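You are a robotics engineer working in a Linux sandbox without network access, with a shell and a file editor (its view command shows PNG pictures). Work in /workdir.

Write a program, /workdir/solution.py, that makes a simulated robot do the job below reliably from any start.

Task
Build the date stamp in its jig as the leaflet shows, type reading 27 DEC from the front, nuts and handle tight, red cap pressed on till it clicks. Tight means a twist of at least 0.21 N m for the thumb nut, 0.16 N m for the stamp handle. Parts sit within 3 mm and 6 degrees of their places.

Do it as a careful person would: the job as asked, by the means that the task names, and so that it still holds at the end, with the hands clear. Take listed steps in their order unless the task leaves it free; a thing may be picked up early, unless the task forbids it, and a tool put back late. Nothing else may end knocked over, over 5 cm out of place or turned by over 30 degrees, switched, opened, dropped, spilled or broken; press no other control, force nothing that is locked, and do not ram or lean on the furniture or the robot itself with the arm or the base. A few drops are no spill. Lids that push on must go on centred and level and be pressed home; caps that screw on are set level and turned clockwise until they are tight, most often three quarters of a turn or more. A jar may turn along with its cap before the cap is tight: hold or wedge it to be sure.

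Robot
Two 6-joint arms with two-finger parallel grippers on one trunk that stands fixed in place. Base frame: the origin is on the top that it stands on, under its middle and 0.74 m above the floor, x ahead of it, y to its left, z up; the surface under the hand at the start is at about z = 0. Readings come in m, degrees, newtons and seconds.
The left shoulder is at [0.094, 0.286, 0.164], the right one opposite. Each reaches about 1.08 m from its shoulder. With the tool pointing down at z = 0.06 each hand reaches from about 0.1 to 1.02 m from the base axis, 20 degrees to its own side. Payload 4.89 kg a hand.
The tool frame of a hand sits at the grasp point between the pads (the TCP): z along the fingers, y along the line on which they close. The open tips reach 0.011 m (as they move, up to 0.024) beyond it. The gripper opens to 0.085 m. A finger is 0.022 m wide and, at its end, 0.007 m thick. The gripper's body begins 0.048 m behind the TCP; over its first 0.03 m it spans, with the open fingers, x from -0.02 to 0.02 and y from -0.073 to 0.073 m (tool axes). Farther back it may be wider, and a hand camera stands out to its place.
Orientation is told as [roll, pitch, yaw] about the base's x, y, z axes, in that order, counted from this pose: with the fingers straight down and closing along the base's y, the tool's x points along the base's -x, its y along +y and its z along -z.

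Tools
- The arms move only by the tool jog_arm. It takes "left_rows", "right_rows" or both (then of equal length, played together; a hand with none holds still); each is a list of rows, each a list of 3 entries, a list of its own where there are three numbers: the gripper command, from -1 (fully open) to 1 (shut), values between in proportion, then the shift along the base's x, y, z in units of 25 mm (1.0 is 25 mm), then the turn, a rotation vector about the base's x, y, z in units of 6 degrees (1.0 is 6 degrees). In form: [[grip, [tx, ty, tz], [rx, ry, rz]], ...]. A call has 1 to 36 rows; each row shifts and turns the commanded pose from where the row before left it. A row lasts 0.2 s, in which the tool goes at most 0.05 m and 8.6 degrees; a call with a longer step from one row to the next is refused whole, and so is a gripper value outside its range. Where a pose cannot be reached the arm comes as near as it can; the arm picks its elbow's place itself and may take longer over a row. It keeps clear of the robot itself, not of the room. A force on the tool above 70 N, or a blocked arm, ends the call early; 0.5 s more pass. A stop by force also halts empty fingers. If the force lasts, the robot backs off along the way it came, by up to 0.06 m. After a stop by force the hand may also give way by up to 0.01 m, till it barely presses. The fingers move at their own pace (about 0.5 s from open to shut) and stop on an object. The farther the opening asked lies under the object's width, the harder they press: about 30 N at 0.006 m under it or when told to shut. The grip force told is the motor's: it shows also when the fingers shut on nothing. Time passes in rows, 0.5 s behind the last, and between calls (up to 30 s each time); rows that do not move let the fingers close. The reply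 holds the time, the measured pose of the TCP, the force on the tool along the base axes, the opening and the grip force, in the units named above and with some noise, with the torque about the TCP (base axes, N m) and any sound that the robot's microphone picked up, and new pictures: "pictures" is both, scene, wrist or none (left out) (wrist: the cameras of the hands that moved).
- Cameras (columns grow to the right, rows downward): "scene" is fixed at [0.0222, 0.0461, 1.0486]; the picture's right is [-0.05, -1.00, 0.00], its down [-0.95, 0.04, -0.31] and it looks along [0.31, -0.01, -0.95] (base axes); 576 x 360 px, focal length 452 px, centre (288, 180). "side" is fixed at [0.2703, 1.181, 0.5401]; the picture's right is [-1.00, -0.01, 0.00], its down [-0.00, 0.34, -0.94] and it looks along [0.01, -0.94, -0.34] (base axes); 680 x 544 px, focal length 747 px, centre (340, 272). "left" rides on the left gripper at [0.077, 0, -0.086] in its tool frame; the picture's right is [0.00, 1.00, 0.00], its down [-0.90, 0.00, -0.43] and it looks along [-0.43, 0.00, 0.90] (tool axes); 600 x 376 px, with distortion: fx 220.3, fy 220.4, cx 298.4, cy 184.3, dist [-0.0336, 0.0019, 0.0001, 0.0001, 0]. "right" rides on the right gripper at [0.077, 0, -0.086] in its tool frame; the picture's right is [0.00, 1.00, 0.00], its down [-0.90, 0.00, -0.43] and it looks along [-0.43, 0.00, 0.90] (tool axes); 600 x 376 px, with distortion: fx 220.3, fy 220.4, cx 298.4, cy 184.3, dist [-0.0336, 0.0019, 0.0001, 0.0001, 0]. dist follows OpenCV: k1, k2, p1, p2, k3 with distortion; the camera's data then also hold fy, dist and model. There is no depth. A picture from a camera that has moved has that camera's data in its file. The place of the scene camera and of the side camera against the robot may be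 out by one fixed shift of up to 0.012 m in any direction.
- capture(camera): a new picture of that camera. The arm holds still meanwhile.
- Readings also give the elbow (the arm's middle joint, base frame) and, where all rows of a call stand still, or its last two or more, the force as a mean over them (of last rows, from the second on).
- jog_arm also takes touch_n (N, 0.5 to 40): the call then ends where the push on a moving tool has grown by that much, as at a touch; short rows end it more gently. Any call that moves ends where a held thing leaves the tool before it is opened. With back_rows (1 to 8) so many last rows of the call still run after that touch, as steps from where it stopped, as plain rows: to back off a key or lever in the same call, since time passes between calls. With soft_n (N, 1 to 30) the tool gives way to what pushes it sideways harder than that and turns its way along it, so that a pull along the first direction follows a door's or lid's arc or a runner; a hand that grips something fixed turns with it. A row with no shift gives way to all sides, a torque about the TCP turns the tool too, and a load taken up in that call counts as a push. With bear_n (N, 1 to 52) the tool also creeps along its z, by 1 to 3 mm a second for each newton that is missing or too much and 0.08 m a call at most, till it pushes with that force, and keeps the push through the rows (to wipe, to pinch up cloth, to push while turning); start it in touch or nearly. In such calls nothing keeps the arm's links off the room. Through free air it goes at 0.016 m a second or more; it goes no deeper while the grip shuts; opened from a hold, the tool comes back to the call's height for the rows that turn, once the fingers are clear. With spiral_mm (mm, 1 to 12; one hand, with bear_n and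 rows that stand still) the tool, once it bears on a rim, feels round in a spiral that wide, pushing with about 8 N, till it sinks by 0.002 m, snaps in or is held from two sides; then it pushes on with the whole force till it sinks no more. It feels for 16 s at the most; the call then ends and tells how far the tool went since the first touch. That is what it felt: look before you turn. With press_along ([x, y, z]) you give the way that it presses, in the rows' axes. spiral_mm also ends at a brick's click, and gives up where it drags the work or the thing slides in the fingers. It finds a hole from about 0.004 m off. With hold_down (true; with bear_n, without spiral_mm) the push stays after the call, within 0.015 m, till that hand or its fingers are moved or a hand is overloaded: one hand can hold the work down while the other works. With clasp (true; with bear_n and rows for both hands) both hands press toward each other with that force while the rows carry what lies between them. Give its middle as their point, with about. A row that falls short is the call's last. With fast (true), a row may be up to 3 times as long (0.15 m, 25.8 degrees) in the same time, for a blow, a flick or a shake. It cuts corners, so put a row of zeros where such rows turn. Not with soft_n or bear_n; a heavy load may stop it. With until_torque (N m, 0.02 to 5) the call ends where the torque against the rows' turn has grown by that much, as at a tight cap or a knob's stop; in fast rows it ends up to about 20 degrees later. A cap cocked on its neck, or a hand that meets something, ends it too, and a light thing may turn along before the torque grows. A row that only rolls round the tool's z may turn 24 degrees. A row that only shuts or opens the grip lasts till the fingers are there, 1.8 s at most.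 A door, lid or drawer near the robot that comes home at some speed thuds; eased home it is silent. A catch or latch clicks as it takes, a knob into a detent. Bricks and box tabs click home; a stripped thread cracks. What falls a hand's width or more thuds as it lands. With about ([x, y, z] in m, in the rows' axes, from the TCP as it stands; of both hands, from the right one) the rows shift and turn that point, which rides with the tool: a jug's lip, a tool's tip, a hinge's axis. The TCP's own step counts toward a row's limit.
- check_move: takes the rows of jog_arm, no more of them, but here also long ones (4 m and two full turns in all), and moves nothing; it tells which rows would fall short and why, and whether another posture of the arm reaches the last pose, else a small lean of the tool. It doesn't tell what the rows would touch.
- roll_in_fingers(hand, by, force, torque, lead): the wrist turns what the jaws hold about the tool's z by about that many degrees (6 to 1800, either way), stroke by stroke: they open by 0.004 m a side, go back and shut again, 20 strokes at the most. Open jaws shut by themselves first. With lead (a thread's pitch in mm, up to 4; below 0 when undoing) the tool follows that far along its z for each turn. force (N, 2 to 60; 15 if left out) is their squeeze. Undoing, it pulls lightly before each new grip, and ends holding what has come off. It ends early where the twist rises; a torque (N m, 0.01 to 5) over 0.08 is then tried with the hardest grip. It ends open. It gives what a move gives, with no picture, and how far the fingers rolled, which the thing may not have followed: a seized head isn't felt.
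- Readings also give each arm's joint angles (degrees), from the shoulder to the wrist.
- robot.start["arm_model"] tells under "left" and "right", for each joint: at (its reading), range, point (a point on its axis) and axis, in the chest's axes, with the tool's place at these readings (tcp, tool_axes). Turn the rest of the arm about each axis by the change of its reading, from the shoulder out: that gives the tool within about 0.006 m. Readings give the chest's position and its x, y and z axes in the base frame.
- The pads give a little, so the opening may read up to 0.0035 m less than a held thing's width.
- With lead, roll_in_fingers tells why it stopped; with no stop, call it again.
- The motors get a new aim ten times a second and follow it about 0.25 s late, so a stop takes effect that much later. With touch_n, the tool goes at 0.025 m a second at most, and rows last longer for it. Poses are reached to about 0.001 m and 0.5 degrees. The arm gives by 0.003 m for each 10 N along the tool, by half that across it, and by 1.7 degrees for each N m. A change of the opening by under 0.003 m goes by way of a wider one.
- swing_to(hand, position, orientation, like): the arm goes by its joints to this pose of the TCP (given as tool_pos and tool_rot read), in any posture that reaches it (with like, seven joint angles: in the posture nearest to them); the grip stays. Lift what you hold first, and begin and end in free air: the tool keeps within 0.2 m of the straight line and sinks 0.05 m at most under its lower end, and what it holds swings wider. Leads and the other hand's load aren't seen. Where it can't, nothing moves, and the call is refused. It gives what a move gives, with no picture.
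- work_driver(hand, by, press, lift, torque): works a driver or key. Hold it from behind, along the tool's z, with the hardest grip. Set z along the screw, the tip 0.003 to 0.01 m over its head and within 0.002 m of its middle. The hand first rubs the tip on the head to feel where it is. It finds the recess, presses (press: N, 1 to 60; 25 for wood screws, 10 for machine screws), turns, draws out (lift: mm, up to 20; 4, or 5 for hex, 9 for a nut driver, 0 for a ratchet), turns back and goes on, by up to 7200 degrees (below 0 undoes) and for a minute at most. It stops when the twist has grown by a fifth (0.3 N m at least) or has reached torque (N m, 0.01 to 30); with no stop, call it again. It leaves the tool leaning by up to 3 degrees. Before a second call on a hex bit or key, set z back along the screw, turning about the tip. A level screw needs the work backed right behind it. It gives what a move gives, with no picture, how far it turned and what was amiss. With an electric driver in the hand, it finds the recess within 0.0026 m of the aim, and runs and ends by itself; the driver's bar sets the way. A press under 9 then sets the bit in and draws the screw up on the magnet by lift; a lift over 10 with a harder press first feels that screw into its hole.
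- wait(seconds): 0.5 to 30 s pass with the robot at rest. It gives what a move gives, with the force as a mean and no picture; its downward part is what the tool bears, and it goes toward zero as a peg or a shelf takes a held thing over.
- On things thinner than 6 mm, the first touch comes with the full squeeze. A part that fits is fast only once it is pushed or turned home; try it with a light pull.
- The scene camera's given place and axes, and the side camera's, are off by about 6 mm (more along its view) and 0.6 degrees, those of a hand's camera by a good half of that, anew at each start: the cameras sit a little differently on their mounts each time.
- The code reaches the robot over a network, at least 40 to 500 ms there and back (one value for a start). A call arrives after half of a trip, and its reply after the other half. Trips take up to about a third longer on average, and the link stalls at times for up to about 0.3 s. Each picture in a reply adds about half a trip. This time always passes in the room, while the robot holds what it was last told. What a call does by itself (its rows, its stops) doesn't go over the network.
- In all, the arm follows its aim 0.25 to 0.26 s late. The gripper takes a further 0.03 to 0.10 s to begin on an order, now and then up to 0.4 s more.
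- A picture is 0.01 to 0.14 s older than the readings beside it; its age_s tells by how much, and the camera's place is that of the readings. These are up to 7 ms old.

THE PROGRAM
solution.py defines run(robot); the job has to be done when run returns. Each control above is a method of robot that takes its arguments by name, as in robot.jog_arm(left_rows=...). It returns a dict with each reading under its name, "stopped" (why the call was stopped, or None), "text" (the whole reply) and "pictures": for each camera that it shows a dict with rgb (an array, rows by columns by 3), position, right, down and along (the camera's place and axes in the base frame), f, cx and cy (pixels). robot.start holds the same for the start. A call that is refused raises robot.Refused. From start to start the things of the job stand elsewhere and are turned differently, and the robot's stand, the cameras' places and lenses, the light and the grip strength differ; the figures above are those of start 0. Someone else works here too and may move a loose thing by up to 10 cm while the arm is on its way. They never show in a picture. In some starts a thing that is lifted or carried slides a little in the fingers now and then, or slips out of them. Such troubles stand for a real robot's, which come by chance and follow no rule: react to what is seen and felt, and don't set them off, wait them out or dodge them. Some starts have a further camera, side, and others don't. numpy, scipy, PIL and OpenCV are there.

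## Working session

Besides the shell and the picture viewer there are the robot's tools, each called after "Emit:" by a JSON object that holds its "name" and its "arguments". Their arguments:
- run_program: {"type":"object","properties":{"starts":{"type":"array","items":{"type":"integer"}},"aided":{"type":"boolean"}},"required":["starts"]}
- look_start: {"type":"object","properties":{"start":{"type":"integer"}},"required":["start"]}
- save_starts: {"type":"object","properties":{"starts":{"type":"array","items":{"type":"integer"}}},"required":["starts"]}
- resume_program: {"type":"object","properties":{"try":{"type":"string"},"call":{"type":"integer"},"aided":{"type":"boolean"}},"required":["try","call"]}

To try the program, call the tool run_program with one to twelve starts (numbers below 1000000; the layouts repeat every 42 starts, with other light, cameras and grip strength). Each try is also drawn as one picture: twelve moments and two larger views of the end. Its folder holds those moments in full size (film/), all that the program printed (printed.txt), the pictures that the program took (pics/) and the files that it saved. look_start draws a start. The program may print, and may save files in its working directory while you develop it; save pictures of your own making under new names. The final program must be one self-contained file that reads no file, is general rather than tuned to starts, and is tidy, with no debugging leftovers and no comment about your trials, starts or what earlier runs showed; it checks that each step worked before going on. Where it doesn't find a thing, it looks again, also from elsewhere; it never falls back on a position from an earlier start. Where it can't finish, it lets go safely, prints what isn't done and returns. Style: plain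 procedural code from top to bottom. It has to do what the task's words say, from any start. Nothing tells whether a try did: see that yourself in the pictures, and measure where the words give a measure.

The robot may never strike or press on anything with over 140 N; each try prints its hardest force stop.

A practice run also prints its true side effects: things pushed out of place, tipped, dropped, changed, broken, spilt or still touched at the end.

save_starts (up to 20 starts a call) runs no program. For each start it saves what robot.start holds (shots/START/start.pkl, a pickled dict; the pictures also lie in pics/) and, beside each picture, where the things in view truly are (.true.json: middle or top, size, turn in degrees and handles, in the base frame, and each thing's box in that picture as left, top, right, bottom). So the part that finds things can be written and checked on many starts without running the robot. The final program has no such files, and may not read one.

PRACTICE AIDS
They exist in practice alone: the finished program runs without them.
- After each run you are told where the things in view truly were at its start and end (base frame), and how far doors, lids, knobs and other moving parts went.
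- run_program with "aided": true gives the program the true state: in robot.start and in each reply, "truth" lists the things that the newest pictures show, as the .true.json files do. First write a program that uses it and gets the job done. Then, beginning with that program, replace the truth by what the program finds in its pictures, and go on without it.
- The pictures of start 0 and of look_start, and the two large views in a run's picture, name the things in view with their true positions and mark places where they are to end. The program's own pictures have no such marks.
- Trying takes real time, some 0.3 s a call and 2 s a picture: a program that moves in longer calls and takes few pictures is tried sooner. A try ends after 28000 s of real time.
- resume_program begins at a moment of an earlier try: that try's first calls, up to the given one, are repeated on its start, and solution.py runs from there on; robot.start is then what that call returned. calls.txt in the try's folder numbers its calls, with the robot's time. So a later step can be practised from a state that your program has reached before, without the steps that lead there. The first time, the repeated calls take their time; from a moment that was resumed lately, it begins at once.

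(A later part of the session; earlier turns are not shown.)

```bash
cd /workdir && ls && wc -l src/*.py && cat src/p10_geom.py src/p20_things.py
```

```text
__pycache__
build.py
c1.py
c2.py
c3.py
cl.py
data.py
dev.py
e1.py
e2.py
ed.py
exp1.py
exp2.py
exp3.py
exp4.py
exp5.py
g1.py
g2.py
gather.py
inj1.py
k1.py
k2.py
k3.py
layer.py
lg.py
lib.py
mont.py
off.py
pics
runs
scene.py
shots
sl.sh
solution.py
src
src_018
src_019
src_023
src_old
start0
t1.py
t10.py
t11.py
t12.py
t13.py
t14.py
t15.py
t16.py
t17.py
t18.py
t19.py
t2.py
t20.py
t21.py
t22.py
t23.py
t24.py
t25.py
t26.py
t27.py
t28.py
t3.py
t30.py
t31.py
t32.py
t33.py
t4.py
t5.py
t6.py
t7.py
t8.py
t9.py
tr.py
v
why.py
  150 src/p10_geom.py
   59 src/p20_things.py
  321 src/p30_arms.py
  130 src/p40_views.py
  171 src/p50_fit.py
   73 src/p55_signs.py
   93 src/p57_lie.py
  194 src/p60_find.py
  137 src/p70_look.py
  158 src/p80_grips.py
  394 src/p90_work.py
 1880 total
from functools import lru_cache
from itertools import islice, product

import cv2
import numpy as np
from scipy import ndimage
from scipy.linalg import block_diag
from scipy.spatial import cKDTree
from scipy.spatial.transform import Rotation

# ---------------------------------------------------------------------------
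# Poses. Lengths are in mm, angles in degrees, poses are 4 x 4 matrices.
# ---------------------------------------------------------------------------

UP = np.array([0.0, 0.0, 1.0])


def unit(v):
    v = np.asarray(v, float)
    return v / (np.linalg.norm(v, axis=-1, keepdims=True) + 1e-12)


def pose(place=(0, 0, 0), turn=(0, 0, 0)):
    """The pose at a place, turned by a rotation vector."""
    T = np.eye(4)
    T[:3, :3] = cv2.Rodrigues(np.radians(np.asarray(turn, float)))[0]
    T[:3, 3] = place
    return T


def pose_from_axes(place, y, z):
    """The pose with the given z axis and its y axis as near to y as can be."""
    z = unit(z)
    x = unit(np.cross(y, z))
    T = np.eye(4)
    T[:3] = np.column_stack([x, np.cross(z, x), z, place])
    return T


def inverse(T):
    return np.linalg.inv(T)


def carry(T, points):
    return np.asarray(points, float) @ T[:3, :3].T + T[:3, 3]


def shifted(T, by):
    return pose(by) @ T


def turn_between(A, B):
    """The rotation vector, in base axes, that takes A to B."""
    return Rotation.from_matrix(B[:3, :3] @ A[:3, :3].T).as_rotvec(degrees=True)


def angle(a, b):
    return np.degrees(np.arccos(np.clip(unit(a) @ unit(b), -1, 1)))


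def heading(degrees):
    return np.array([np.cos(np.radians(degrees)), np.sin(np.radians(degrees)), 0.0])


# ---------------------------------------------------------------------------
# Shapes: convex pieces, and the edges by which a camera sees them.
# ---------------------------------------------------------------------------

def ring(radius, z, sides=36, x=0.0, y=0.0):
    a = (np.arange(sides) + 0.5) * 2 * np.pi / sides
    return np.column_stack([x + radius * np.cos(a), y + radius * np.sin(a), np.full(sides, z)])


def oblong(wide, deep, z, x=0.0, y=0.0):
    return np.array([[x + i * wide / 2, y + j * deep / 2, z] for i, j in ((1, 1), (-1, 1), (-1, -1), (1, -1))])


def piece(lower, upper):
    """The convex piece between two rings of corners, with its edges: ends, the two faces, and whether smooth."""
    lower_next, upper_next = np.roll(lower, -1, 0), np.roll(upper, -1, 0)
    sides = unit(np.cross(lower_next - lower, upper - lower))
    normals = np.vstack([sides, UP, -UP])
    edges = [edge for i, side in enumerate(sides) for edge in (
        (lower[i], upper[i], side, sides[i - 1], False), (lower[i], lower_next[i], side, -UP, False),
        (upper[i], upper_next[i], side, UP, False))]
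    return {"corners": np.vstack([lower, upper]), "normals": normals, "edges": edges,
            "offsets": np.sum(normals * np.vstack([lower, upper[0], lower[0]]), 1)}


def box(wide, deep, z0, z1, x=0.0, y=0.0):
    return piece(oblong(wide, deep, z0, x, y), oblong(wide, deep, z1, x, y))


def lathe(profile, creases=(), sides=36, x=0.0, y=0.0):
    """The pieces of a round body with the given radii and heights. Its edges show only on its outline,
    but for the rims named as creases."""
    rings = [ring(radius, z, sides, x, y) for radius, z in profile]
    faces = [unit(np.cross(np.roll(a, -1, 0) - a, b - a)) for a, b in zip(rings, rings[1:])]
    faces = [np.tile(-UP, (sides, 1))] + faces + [np.tile(UP, (sides, 1))]
    edges = [(r[i - 1], r[i], faces[k][i - 1], faces[k + 1][i - 1], k not in creases)
             for k, r in enumerate(rings) for i in range(sides)]
    pieces = []
    for a, b, face in zip(rings, rings[1:], faces[1:]):
        if b[0, 2] > a[0, 2]:
            edges += [(a[i], b[i], face[i], face[i - 1], True) for i in range(sides)]
            pieces.append(dict(piece(a, b), edges=[]))
    pieces[0]["edges"] = edges
    return pieces


def opening(corners, normal=UP):
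    """The edges of a hole in a flat face."""
    return [(a, b, normal, normal, False) for a, b in zip(corners, np.roll(corners, -1, 0))]


def shape(pieces, holes=(), spacing=1.5):
    """Pieces, with points spread along all their edges."""
    rows = []
    for a, b, n1, n2, smooth in [e for p in pieces for e in p["edges"]] + [e for h in holes for e in h]:
        count = max(1, int(np.linalg.norm(b - a) / spacing))
        share = np.linalg.norm(b - a) / count / spacing
        rows += [[*(a + (b - a) * (k + 0.5) / count), *unit(b - a), *n1, *n2, smooth, share] for k in range(count)]
    rows = np.array(rows)
    corners = np.vstack([p["corners"] for p in pieces])
    middle = (corners.min(0) + corners.max(0)) / 2
    return {"pieces": pieces, "corners": corners, "middle": middle,
            "radius": np.linalg.norm(corners - middle, axis=1).max(),
            "points": rows[:, :3], "along": rows[:, 3:6], "face1": rows[:, 6:9], "face2": rows[:, 9:12],
            "smooth": rows[:, 12] > 0, "share": rows[:, 13]}


def hidden(pieces, points, eye, skin_depth=0.15):
    """Which points have one of the pieces between them and the eye."""
    result = np.zeros(len(points), bool)
    for p in pieces:
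        outside = points @ p["normals"].T - p["offsets"] + skin_depth
        closing = (points - eye) @ p["normals"].T
        reach = outside / np.where(np.abs(closing) < 1e-9, 1e-9, closing)
        enter = np.where(closing > -1e-9, reach, 0.0).max(1)
        leave = np.where(closing <= -1e-9, reach, 1.0).min(1)
        result |= enter < leave
    return result


def distance_to(form, T, points):
    """How far the points lie outside a shape at the pose T (below zero: inside)."""
    local = carry(inverse(T), points)
    if "cloud" in form:
        return form["cloud"].query(local)[0] - 5
    return np.min([(local @ p["normals"].T - p["offsets"]).max(1) for p in form["pieces"]], 0)


# ---------------------------------------------------------------------------
# The things of the job. Each has its origin under its middle, with z up; for
# the stamp's parts x is the way that the type reads and y points to the back.
# ---------------------------------------------------------------------------

TYPE = {"2": -53.0, "7": -29.0, "D": 5.0, "E": 29.0, "C": 53.0}    # the pockets along the frame
POSTS = (-82.0, 82.0)
FRAME_TOP = 34.0

SHAPES = {
    "block": shape([box(14, 18, 0, 20.5), box(20, 24, 20, 40)], spacing=1.2),
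    "plate": shape([box(190, 28, 0, 8)] + lathe([(4, 7), (4, 21)], sides=12),
                   [opening(ring(3.5, 8, 12, x=x)) for x in POSTS], spacing=2.5),
    "nut": shape(lathe([(7.3, 0), (7.3, 5.7), (13.8, 5.7), (13.8, 15)], creases=(0, 2, 3)),
                 [opening(ring(3.1, 15, 12)), opening(ring(3.1, 0, 12), -UP)]),
    "handle": shape(lathe([(10.6, 0), (10.6, 14.5), (9.3, 24), (10, 34), (16.8, 46.5), (16.8, 64.5), (16, 66),
                           (4.7, 66), (4.7, 72.6)], creases=(0, 1, 8), sides=28)),
    "cap": shape(lathe([(15.7, 0), (15.7, 11.7), (13.9, 14), (9, 15)], creases=(0,)),
                 [opening(ring(5.5, 0, 16), -UP)]),
    "jig": shape([box(240, 84, 0, 28)], spacing=4),
    "frame": shape([box(190, 44, 25, FRAME_TOP)] + [p for x in POSTS for p in lathe([(3, 33), (3, 76)], sides=12, x=x)],
                   spacing=2.5),
    "case": shape([box(160, 110, 0, 26)], spacing=4),
    "board": shape([box(230, 120, 0, 8), box(8, 48, 7, 21, -55, 30), box(8, 48, 7, 21, 55, 30)]
                   + lathe([(3, 7), (3, 21)], sides=8, x=30, y=-30), spacing=4),
    "leaflet": shape([piece(oblong(420, 193, 0), oblong(420, 4, 265))], spacing=12),
}
PARTS = {"handle": 1, "cap": 1, "nut": 2, "plate": 1, "block": 8}    # how many there are of each
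ROUND = ("nut", "handle", "cap")
STUD_OF = {"handle": "plate", "cap": "handle"}                        # whose stud goes into a part
CORES = {"block": (0, 0, 28), "plate": (0, 0, 10.5), "nut": (0, 0, 9.5), "handle": (0, 0, 53), "cap": (0, 0, 7.5)}    # their bulk


def thing(kind, T, form=None):
    return {"kind": kind, "pose": T, "shape": form or SHAPES[kind], "sign": None, "fitted": False}


def middle_of(item):
    return carry(item["pose"], item["shape"]["middle"])


def all_of(job, kind):
    return [item for item in job["things"] if item["kind"] == kind]


def others(job, *these):
    return [item for item in job["things"] if not any(item is one for one in these)]


def gaps(things, points, floor=0.0, limit=90.0):
    """How far each point is from the floor and from the nearest thing, up to a limit."""
    gap = np.minimum(points[:, 2] - floor, limit)
    for item in things:
        near = np.linalg.norm(points - middle_of(item), axis=1) < item["shape"]["radius"] + limit
        if near.any():
            gap[near] = np.minimum(gap[near], distance_to(item["shape"], item["pose"], points[near]))
    return gap
```

```bash
cd /workdir && cat src/p30_arms.py src/p40_views.py
```

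```text
# ---------------------------------------------------------------------------
# The arms: what they reach, what they would touch, and how they are moved.
# ---------------------------------------------------------------------------

SIDES = {"left": 1, "right": -1}
DOWN = np.diag([-1.0, 1.0, -1.0, 1.0])    # the tool with its fingers straight down
IDLE_WIDTH = 46.0
FREE_AIR = 12.0                           # the room kept round hand and load on the way
LEEWAY = 8.0                              # how much nearer to the wall the arm may go for a part in a corner


class Stuck(Exception):
    """The job cannot go on."""


class Lost(Exception):
    """A part is not where it was, or has left the fingers."""


def tool_at(place, yaw=0.0, pitch=0.0):
    return pose(place, UP * yaw) @ pose(turn=(0, pitch, 0)) @ DOWN


def parking(hand):
    return tool_at({"left": (380, 440, 330), "right": (390, -350, 350)}[hand])


def other_hand(hand):
    return "right" if hand == "left" else "left"


def tool(job, hand):
    """The measured pose of a hand's tool."""
    turn = Rotation.from_euler("xyz", job["reading"][hand + "_tool_rot"], degrees=True)
    return pose(1000 * np.array(job["reading"][hand + "_tool_pos"]), turn.as_rotvec(degrees=True)) @ DOWN


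def jaw_width(job, hand):
    return 1000 * job["reading"][hand + "_gripper_width"]


def tip_reach(width):
    """How far the finger tips stand beyond the tool's origin."""
    return np.sqrt(57 ** 2 - (width / 2 - 6.4) ** 2) - 32.9


def finger_boxes(width):
    """Boxes round pads, knuckles and palm in the tool frame, each as two opposite corners."""
    half, tip = width / 2, tip_reach(width)
    boxes = [((-20, -38, -100), (20, 38, -48))]
    for side in (-1, 1):
        boxes += [((-11, side * half, tip - 10), (11, side * (half + 8.5), tip)),
                  ((-11, side * half, tip - 42), (11, side * (half + 13), tip - 10)),
                  ((-15, side * half, tip - 56), (15, side * (half + 31), tip - 42)),
                  ((-19, side * 10, -92), (19, side * max(half + 31, 62), tip - 56))]
    return [np.sort(corners, 0) for corners in boxes]


def skin(low, high, step):
    """Points all over the faces of a box."""
    ticks = [np.linspace(a, b, int(np.ceil((b - a) / step)) + 1) for a, b in zip(low, high)]
    points = np.stack(np.meshgrid(*ticks), -1).reshape(-1, 3)
    return points[((points == low) | (points == high)).any(1)]


@lru_cache
def hand_cloud(width):
    """Points all over the hand in the tool frame, and the extra room that each needs."""
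    clouds = [(skin(low, high, 5.6), 0.0) if high[0] < 12 else (skin(low, high, 14), 4.0)
              for low, high in finger_boxes(width)]
    clouds += [(ring(38, z, 12), 8.0) for z in range(-100, -243, -20)]
    clouds += [(skin((-57, -20, -120), (-30, 20, -83), 20), 8.0), (skin((62, -20, -118), (100, 20, -75), 20), 8.0)]
    return np.vstack([points for points, _ in clouds]), np.concatenate([[extra] * len(p) for p, extra in clouds])


def wrist(job, hand, place, z):
    """The wrist's centre, the heading of the arm's plane and the last axis but one."""
    centre = place - 242 * z
    x, y, _ = centre - job["shoulder"][hand]
    pan = np.degrees(np.arctan2(y, x) + SIDES[hand] * np.arcsin(134 / max(np.hypot(x, y), 134)))
    return centre, pan, unit(np.cross(z, heading(pan + 90)))


def posture(job, hand, T):
    """Where the links are with the tool at T, how far the elbow is bent and the wrist is rolled."""
    shoulder = job["shoulder"][hand]
    centre, pan, axis = wrist(job, hand, T[:3, 3], T[:3, 2])
    ahead, inward = heading(pan), heading(pan - 90 * SIDES[hand])
    bend_point = centre - 100 * axis
    forearm_end = bend_point - 134 * inward
    span = np.linalg.norm(forearm_end - shoulder)
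    rise = np.arctan2(forearm_end[2] - shoulder[2], (forearm_end - shoulder) @ ahead)
    rise += np.arccos(np.clip((span ** 2 + 425 ** 2 - 392 ** 2) / (2 * 425 * span), -1, 1))
    elbow = shoulder + 425 * (np.cos(rise) * ahead + np.sin(rise) * UP)
    return {"pan": pan, "offset": np.hypot(*(centre - shoulder)[:2]),
            "bend": np.degrees(np.arccos(np.clip((span ** 2 - 425 ** 2 - 392 ** 2) / (2 * 425 * 392), -1, 1))),
            "roll": np.degrees(np.arctan2(np.cross(axis, T[:3, 0]) @ T[:3, 2], -axis @ T[:3, 0])),
            "chain": np.array([shoulder * (1, 1, 0), shoulder, shoulder + 138 * inward, elbow + 138 * inward,
                               elbow, forearm_end, bend_point, centre])}


def distance_to_link(points, a, b):
    share = np.clip((points - a) @ (b - a) / ((b - a) @ (b - a)), 0, 1)
    return np.linalg.norm(points - a - share[:, None] * (b - a), axis=1).min()


def along_links(chain, count=5):
    return np.linspace(chain[:-1], chain[1:], count).reshape(-1, 3)


def in_reach(job, hand, T):
    """Whether the arm can hold the tool at T without meeting itself, the mast, the parked arm or a wall."""
    arm = posture(job, hand, T)
    chain = arm["chain"]
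    if arm["offset"] < 145 or abs(arm["pan"]) > 160 or not 15 < arm["bend"] < 156 or abs(arm["roll"]) > 168:
        return False
    points = carry(T, hand_cloud(IDLE_WIDTH)[0][::5])
    if min(points[:, 1].min() - 20, chain[2:, 1].min() - 80) + job["leeway"] < job["table"]["right"]:
        return False
    if max(points[:, 0].max() + 20, chain[:, 0].max() + 75) > job["table"]["back"] or chain[:, 2].max() > 630:
        return False
    mast, parked = (np.zeros(3), 1000 * UP), job["parked"][other_hand(hand)]
    return (distance_to_link(chain[4:], *mast) > 115 and distance_to_link(points, *mast) > 80
            and parked.query(along_links(chain[4:]))[0].min() > 150 and parked.query(points[::2])[0].min() > 105
            and all(distance_to_link(points, chain[k], chain[k + 1]) > least
                    for k, least in ((0, 102), (1, 92), (2, 92), (4, 55))))


def room(job, hand, poses, width, things, load=None):
    """The least room round hand, arm and load at any of the poses; below zero where out of reach."""
    if not all(in_reach(job, hand, T) for T in poses):
        return -np.inf
    cloud, extra = hand_cloud(round(width))
    if load is not None:
        cloud, extra = np.vstack([cloud, load]), np.concatenate([extra, np.zeros(len(load))])
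    least = np.inf
    for T in poses:
        links = along_links(posture(job, hand, T)["chain"][4:])
        points = np.vstack([carry(T, cloud), links]) + 2 * UP
        least = min(least, (gaps(things, points) - np.concatenate([extra, np.full(len(links), 62)])).min())
    return least


def line(A, B, step=40.0):
    """Poses on the straight way from A to B."""
    shift, turn = B[:3, 3] - A[:3, 3], turn_between(A, B)
    count = int(max(1, np.ceil(np.linalg.norm(shift) / step), np.ceil(np.linalg.norm(turn) / 8)))
    return [pose(A[:3, 3] + shift * s, turn * s) @ shifted(A, -A[:3, 3]) for s in np.arange(1, count + 1) / count]


def sweep(job, hand, A, B):
    """Poses from A to B on which the wrist rolls evenly, and so keeps within its range."""
    rolls = [posture(job, hand, T)["roll"] for T in (A, B)]
    for count in range(len(line(A, B)), 90):
        poses = []
        for s in np.arange(1, count + 1) / count:
            place, z = (1 - s) * A[:3, 3] + s * B[:3, 3], unit((1 - s) * A[:3, 2] + s * B[:3, 2])
            ahead = carry(pose(turn=-z * ((1 - s) * rolls[0] + s * rolls[1])), wrist(job, hand, place, z)[2])
            poses.append(pose_from_axes(place, np.cross(ahead, z), z))
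        if all(np.linalg.norm(turn_between(P, Q)) < 8.4 for P, Q in zip([A] + poses, poses)):
            return poses
    return line(A, B)


def rows_for(job, hand, poses):
    grip = float(np.clip(1 - job["width"][hand] / 42.5, -1, 1))
    return [[grip, ((B[:3, 3] - A[:3, 3]) / 25).tolist(), (turn_between(A, B) / 6).tolist()]
            for A, B in zip([tool(job, hand)] + poses, poses)]


def follow_load(job, hand):
    """Keeps track of what a hand holds."""
    item = job["held"][hand]
    if item is not None:
        item["pose"] = tool(job, hand) @ item["in_hand"]
        if jaw_width(job, hand) < item["width"] - 6:
            job["held"][hand] = None
            raise Lost(f"the {item['kind']} slipped out of the fingers")


def move(job, hand, poses, **options):
    """Leads the tool through the poses. Tells whether it got to the last."""
    rows = rows_for(job, hand, poses)
    for first in range(0, len(rows), 36):
        job["reading"] = job["robot"].jog_arm(**{hand + "_rows": rows[first:first + 36]}, **options)
        job["heard"] += str(job["reading"].get("heard"))
        follow_load(job, hand)
        if job["reading"]["stopped"] or "out of reach" in job["reading"]["text"]:
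            return False
    return True


def move_to(job, hand, goal, step=20.0, **options):
    return move(job, hand, line(tool(job, hand), goal, step), **options)


def move_by(job, hand, shift, step=20.0, **options):
    return move_to(job, hand, shifted(tool(job, hand), shift), step, **options)


def set_jaws(job, hand, width):
    job["width"][hand] = width
    move(job, hand, [tool(job, hand)])


def backed(T, by):
    """The tool drawn back along its fingers."""
    return T @ pose((0, 0, -by))


def settle(job, hand, goal, within):
    """Comes at the goal from behind, again and again, till the tool lands on it."""
    for _ in range(7):
        here = tool(job, hand)
        miss = carry(inverse(goal), here[:3, 3])
        if np.hypot(*miss[:2]) < within and abs(miss[2]) < 2 and np.linalg.norm(turn_between(here, goal)) < within + 0.2:
            return
        move(job, hand, line(here, backed(goal, 6)) + [backed(goal, 3), goal])


def lifted(T, height):
    return shifted(T, UP * max(0.0, height - T[2, 3]))


def detours(job, hand, start, goal):
    """Lists of corners that may lead to the goal, the plainest first."""
    if np.linalg.norm(goal[:2, 3] - start[:2, 3]) < 150:
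        yield [goal]
    for height in (115, 150, 200, 260, 320):
        yield [lifted(start, height), lifted(goal, height), goal]
    chance = job["chance"]
    for _ in range(120):
        ends = []
        for T in (start, goal):
            outward = unit((T[:3, 3] - job["shoulder"][hand]) * (1, 1, 0)) + (0.5, 0, 0)
            ends.append(shifted(T, UP * chance.uniform(10, 160) + outward * chance.uniform(0, 70)))
        place = (ends[0][:3, 3] + ends[1][:3, 3]) / 2 + chance.uniform((0, -80, 0), (160, 80, 120))
        via = lifted(tool_at(place, chance.uniform(-90, 90)), 130)
        yield [ends[0], via, ends[1], goal] if chance.random() < 0.6 else [ends[0], ends[1], goal]


def allowed(job, hand, poses):
    """Asks the robot whether it can follow the poses."""
    some = poses[::-1][::-(-len(poses) // 36)][::-1]
    try:
        return "fall short" not in job["robot"].check_move(**{hand + "_rows": rows_for(job, hand, some)})["text"]
    except job["robot"].Refused:
        return False


def route_to(job, hand, goal, beyond=()):
    """Poses that lead through free air to the goal, from where the arm can go on beyond; or None."""
    start, held = tool(job, hand), job["held"][hand]
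    things = others(job, held)
    load = None if held is None else carry(held["in_hand"], held["shape"]["points"][::3])
    width = jaw_width(job, hand)
    at_start, at_goal = (room(job, hand, [T], width, things, load) for T in (start, goal))
    if at_goal < FREE_AIR / 2:
        return None
    leaving, refusals = np.clip(2, at_start - 5, at_start - 1), 0
    for corners in detours(job, hand, start, goal):
        route = []
        for A, B in zip([start] + corners, corners):
            if np.allclose(A, B):
                continue
            leg = sweep(job, hand, A, B)
            needed = min(FREE_AIR, at_goal - 1 if B is goal else np.inf, leaving if not route else np.inf)
            between = [P for Q, R in zip([A] + leg, leg) for P in line(Q, R, 20)]
            if room(job, hand, between, width, things, load) < needed:
                break
            route += leg + [B]
        else:
            if allowed(job, hand, route + [goal] + list(beyond)):
                return route or [goal]
            refusals += 1
            if refusals == 4:
                break
    return None


def travel(job, hand, goal, beyond=()):
    """Takes a hand to the goal, with the other one out of its way. Tells whether it got there."""
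    for idle in SIDES:
        if idle != hand and np.linalg.norm(tool(job, idle)[:3, 3] - parking(idle)[:3, 3]) > 15:
            park(job, idle)
    route = route_to(job, hand, goal, beyond)
    return route is not None and move(job, hand, route)


def park(job, hand):
    for _ in range(3):
        route = route_to(job, hand, parking(hand))
        if route is not None and move(job, hand, route):
            return
        move_by(job, hand, 30 * UP)
    raise Stuck(f"the {hand} arm finds no way back")


def clear_the_view(job):
    """Draws both hands back and up from where they start, and on to their parking places."""
    drawn_back = {hand: shifted(lifted(tool(job, hand), 305), (-35, 0, 5)) for hand in SIDES}
    for goals, width in ((drawn_back, 85.0), ({hand: parking(hand) for hand in SIDES}, IDLE_WIDTH)):
        job["width"] = dict.fromkeys(SIDES, width)
        ways = {hand: line(tool(job, hand), goals[hand]) for hand in SIDES}
        count = max(len(way) for way in ways.values())
        job["reading"] = job["robot"].jog_arm(**{
            hand + "_rows": rows_for(job, hand, way + way[-1:] * (count - len(way))) for hand, way in ways.items()})


def new_job(robot):
    job = {"robot": robot, "reading": robot.start, "things": [], "held": dict.fromkeys(SIDES),
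           "table": {"left": np.inf, "right": -np.inf, "back": np.inf},
           "mount": {hand: np.eye(4) for hand in SIDES}, "grey": {}, "barred": [], "leeway": 0, "heard": "",
           "chance": np.random.default_rng(0)}
    job["shoulder"] = {hand: 1000 * np.add(robot.start["chest position"], robot.start["arm_model"][hand]["point"][0])
                       for hand in SIDES}
    chains = {hand: np.vstack([posture(job, hand, parking(hand))["chain"], parking(hand)[:3, 3]]) for hand in SIDES}
    job["parked"] = {hand: cKDTree(along_links(chain, 12)) for hand, chain in chains.items()}
    return job


# ---------------------------------------------------------------------------
# Pictures from the hands' cameras.
# ---------------------------------------------------------------------------

def view_of(job, hand, picture):
    """A picture with its camera's data, and the mask of what the fingers leave free."""
    view = {"hand": hand, "rgb": picture["rgb"], "mount": job["mount"],
            "told": pose_from_axes(1000 * np.array(picture["position"]), picture["down"], picture["along"]),
            "focal": np.array([picture["f"], picture["fy"]]), "centre": np.array([picture["cx"], picture["cy"]]),
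            "warp": picture["dist"][:2], "tool": tool(job, hand), "width": jaw_width(job, hand)}
    return dict(view, free=free_of(view, finger_boxes(view["width"])))


def free_of(view, boxes):
    """The mask of what some boxes of the hand leave free."""
    covered = np.zeros(view["rgb"].shape[:2], np.uint8)
    for low, high in boxes:
        points = carry(view["tool"], skin(low, high, 12))
        ahead = carry(inverse(camera(view)), points)
        spots = project(view, points[np.linalg.norm(ahead[:, :2], axis=1) < 2.4 * ahead[:, 2]])
        cv2.fillConvexPoly(covered, cv2.convexHull(np.round(spots).astype(np.int32)), 1)
    covered[[0, -1]] = covered[:, [0, -1]] = 1
    return cv2.dilate(covered, np.ones((7, 7), np.uint8)) == 0


def take_view(job, hand):
    view = view_of(job, hand, job["robot"].capture(camera=hand)["pictures"][hand])
    return balance(job, view) if job["grey"] else view


def camera(view):
    return view["told"] @ view["mount"][view["hand"]]


def project(view, points):
    """Where points fall in a picture; those far off to the side or behind fall outside it."""
    C = camera(view)
    local = (np.asarray(points) - C[:3, 3]) @ C[:3, :3]
    rays = local[..., :2] / np.maximum(local[..., 2:], 1e-3)
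    square = np.minimum((rays ** 2).sum(-1, keepdims=True), 4.0)
    return np.clip(rays * (1 + view["warp"][0] * square + view["warp"][1] * square ** 2), -9, 9) * view["focal"] \
        + view["centre"]


def sample(image, spots):
    """The picture's values at any array of spots; zero outside."""
    flat = np.asarray(spots, np.float32).reshape(-1, 2)
    padded = np.zeros((-(-len(flat) // 512) * 512 or 512, 2), np.float32)
    padded[:len(flat)] = flat
    values = cv2.remap(image, padded.reshape(-1, 512, 2), None, cv2.INTER_LINEAR)
    return values.reshape(len(padded), -1)[:len(flat)].reshape(np.shape(spots)[:-1] + image.shape[2:])


def in_view(view, spots):
    return sample(view["free"].view(np.uint8), spots) > 0


# Colours as log(red / green) and log(green / blue) against the table's, and how far each may stray.
COLOURS = {"table": (0.0, 0.0, 0.03, 0.03), "steel": (0.031, -0.03, 0.023, 0.03), "paper": (0.068, 0.03, 0.036, 0.036),
           "cream": (0.12, 0.16, 0.075, 0.085), "wood": (0.31, 0.36, 0.08, 0.12), "brass": (0.31, 1.0, 0.15, 0.42),
           "brown": (0.41, 0.33, 0.085, 0.15), "red": (1.1, 0.1, 0.45, 0.25), "blue": (-0.27, -0.28, 0.13, 0.11),
           "green": (-0.6, 0.27, 0.28, 0.16)}
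COLOUR_OF = {"block": "cream", "plate": "steel", "nut": "brass", "handle": "brown", "cap": "red", "jig": "blue",
             "frame": "steel", "case": "wood", "board": "wood", "leaflet": "paper"}


def tints(rgb):
    logs = np.log(rgb + 2.0)
    return logs[..., :2] - logs[..., 1:]


def commonest_colour(pixels, near):
    """The colour of those pixels whose tint gathers round the given one."""
    for spread in (0.06, 0.03):
        alike = pixels[np.abs(tints(pixels) - tints(near)).max(1) < spread]
        if len(alike) > len(pixels) / 10:
            near = np.median(alike, 0)
    return near


def table_pixels(view):
    """What a view shows of the table right in front of the robot."""
    ground = np.stack(np.meshgrid(np.arange(100, 450, 10), np.arange(-480, 481, 10), [0]), -1).reshape(-1, 3)
    spots = project(view, ground)
    return sample(cv2.GaussianBlur(view["rgb"].astype(np.float32), (0, 0), 1), spots[in_view(view, spots)])


def find_grey(job, views):
    """The table's colour as each camera shows it."""
    for hand in SIDES:
        pixels = np.vstack([table_pixels(view) for view in views if view["hand"] == hand])
        job["grey"][hand] = commonest_colour(pixels, np.median(pixels, 0))


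def balance(job, view):
    """Adds the picture's colours as they compare with the table's."""
    soft = cv2.GaussianBlur(view["rgb"].astype(np.float32), (0, 0), 0.7)
    grey = commonest_colour(table_pixels(view), job["grey"][view["hand"]])
    view["tint"] = tints(soft) - tints(grey)
    red, green, blue = np.moveaxis(soft * (100 / job["grey"][view["hand"]]), 2, 0)
    view["tone"] = np.dstack([(red + green + blue) / 3, 1.5 * (red - green), 1.5 * (green - blue)])
    return view


def likeness(tint, colour):
    """From 0 to 1, how well tints agree with a colour."""
    a, b, stray_a, stray_b = COLOURS[colour]
    return 1 / (1 + (((tint[..., 0] - a) / stray_a) ** 2 + ((tint[..., 1] - b) / stray_b) ** 2) ** 2)


def table_grid(job, z, step):
    """Points over the table at the height z: rows along x, columns along y."""
    table = job["table"]
    x = np.arange(40, min(table["back"], 900), step)
    y = np.arange(max(table["right"], -900), min(table["left"], 900), step)
    return np.stack(np.meshgrid(x, y, [z], indexing="ij"), -1)[:, :, 0].astype(np.float32)


def votes(views, points, colours, blur=1.0):
    """For each colour, the share of the views that show it at the points."""
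    sums, count = np.zeros(points.shape[:-1] + (len(colours),), np.float32), np.full(points.shape[:-1], 0.3)
    for view in views:
        spots = project(view, points)
        seen = in_view(view, spots)
        count += seen
        for k, colour in enumerate(colours):
            sums[..., k] += seen * sample(cv2.GaussianBlur(likeness(view["tint"], colour), (0, 0), blur), spots)
    return np.moveaxis(sums / count[..., None], -1, 0)
```

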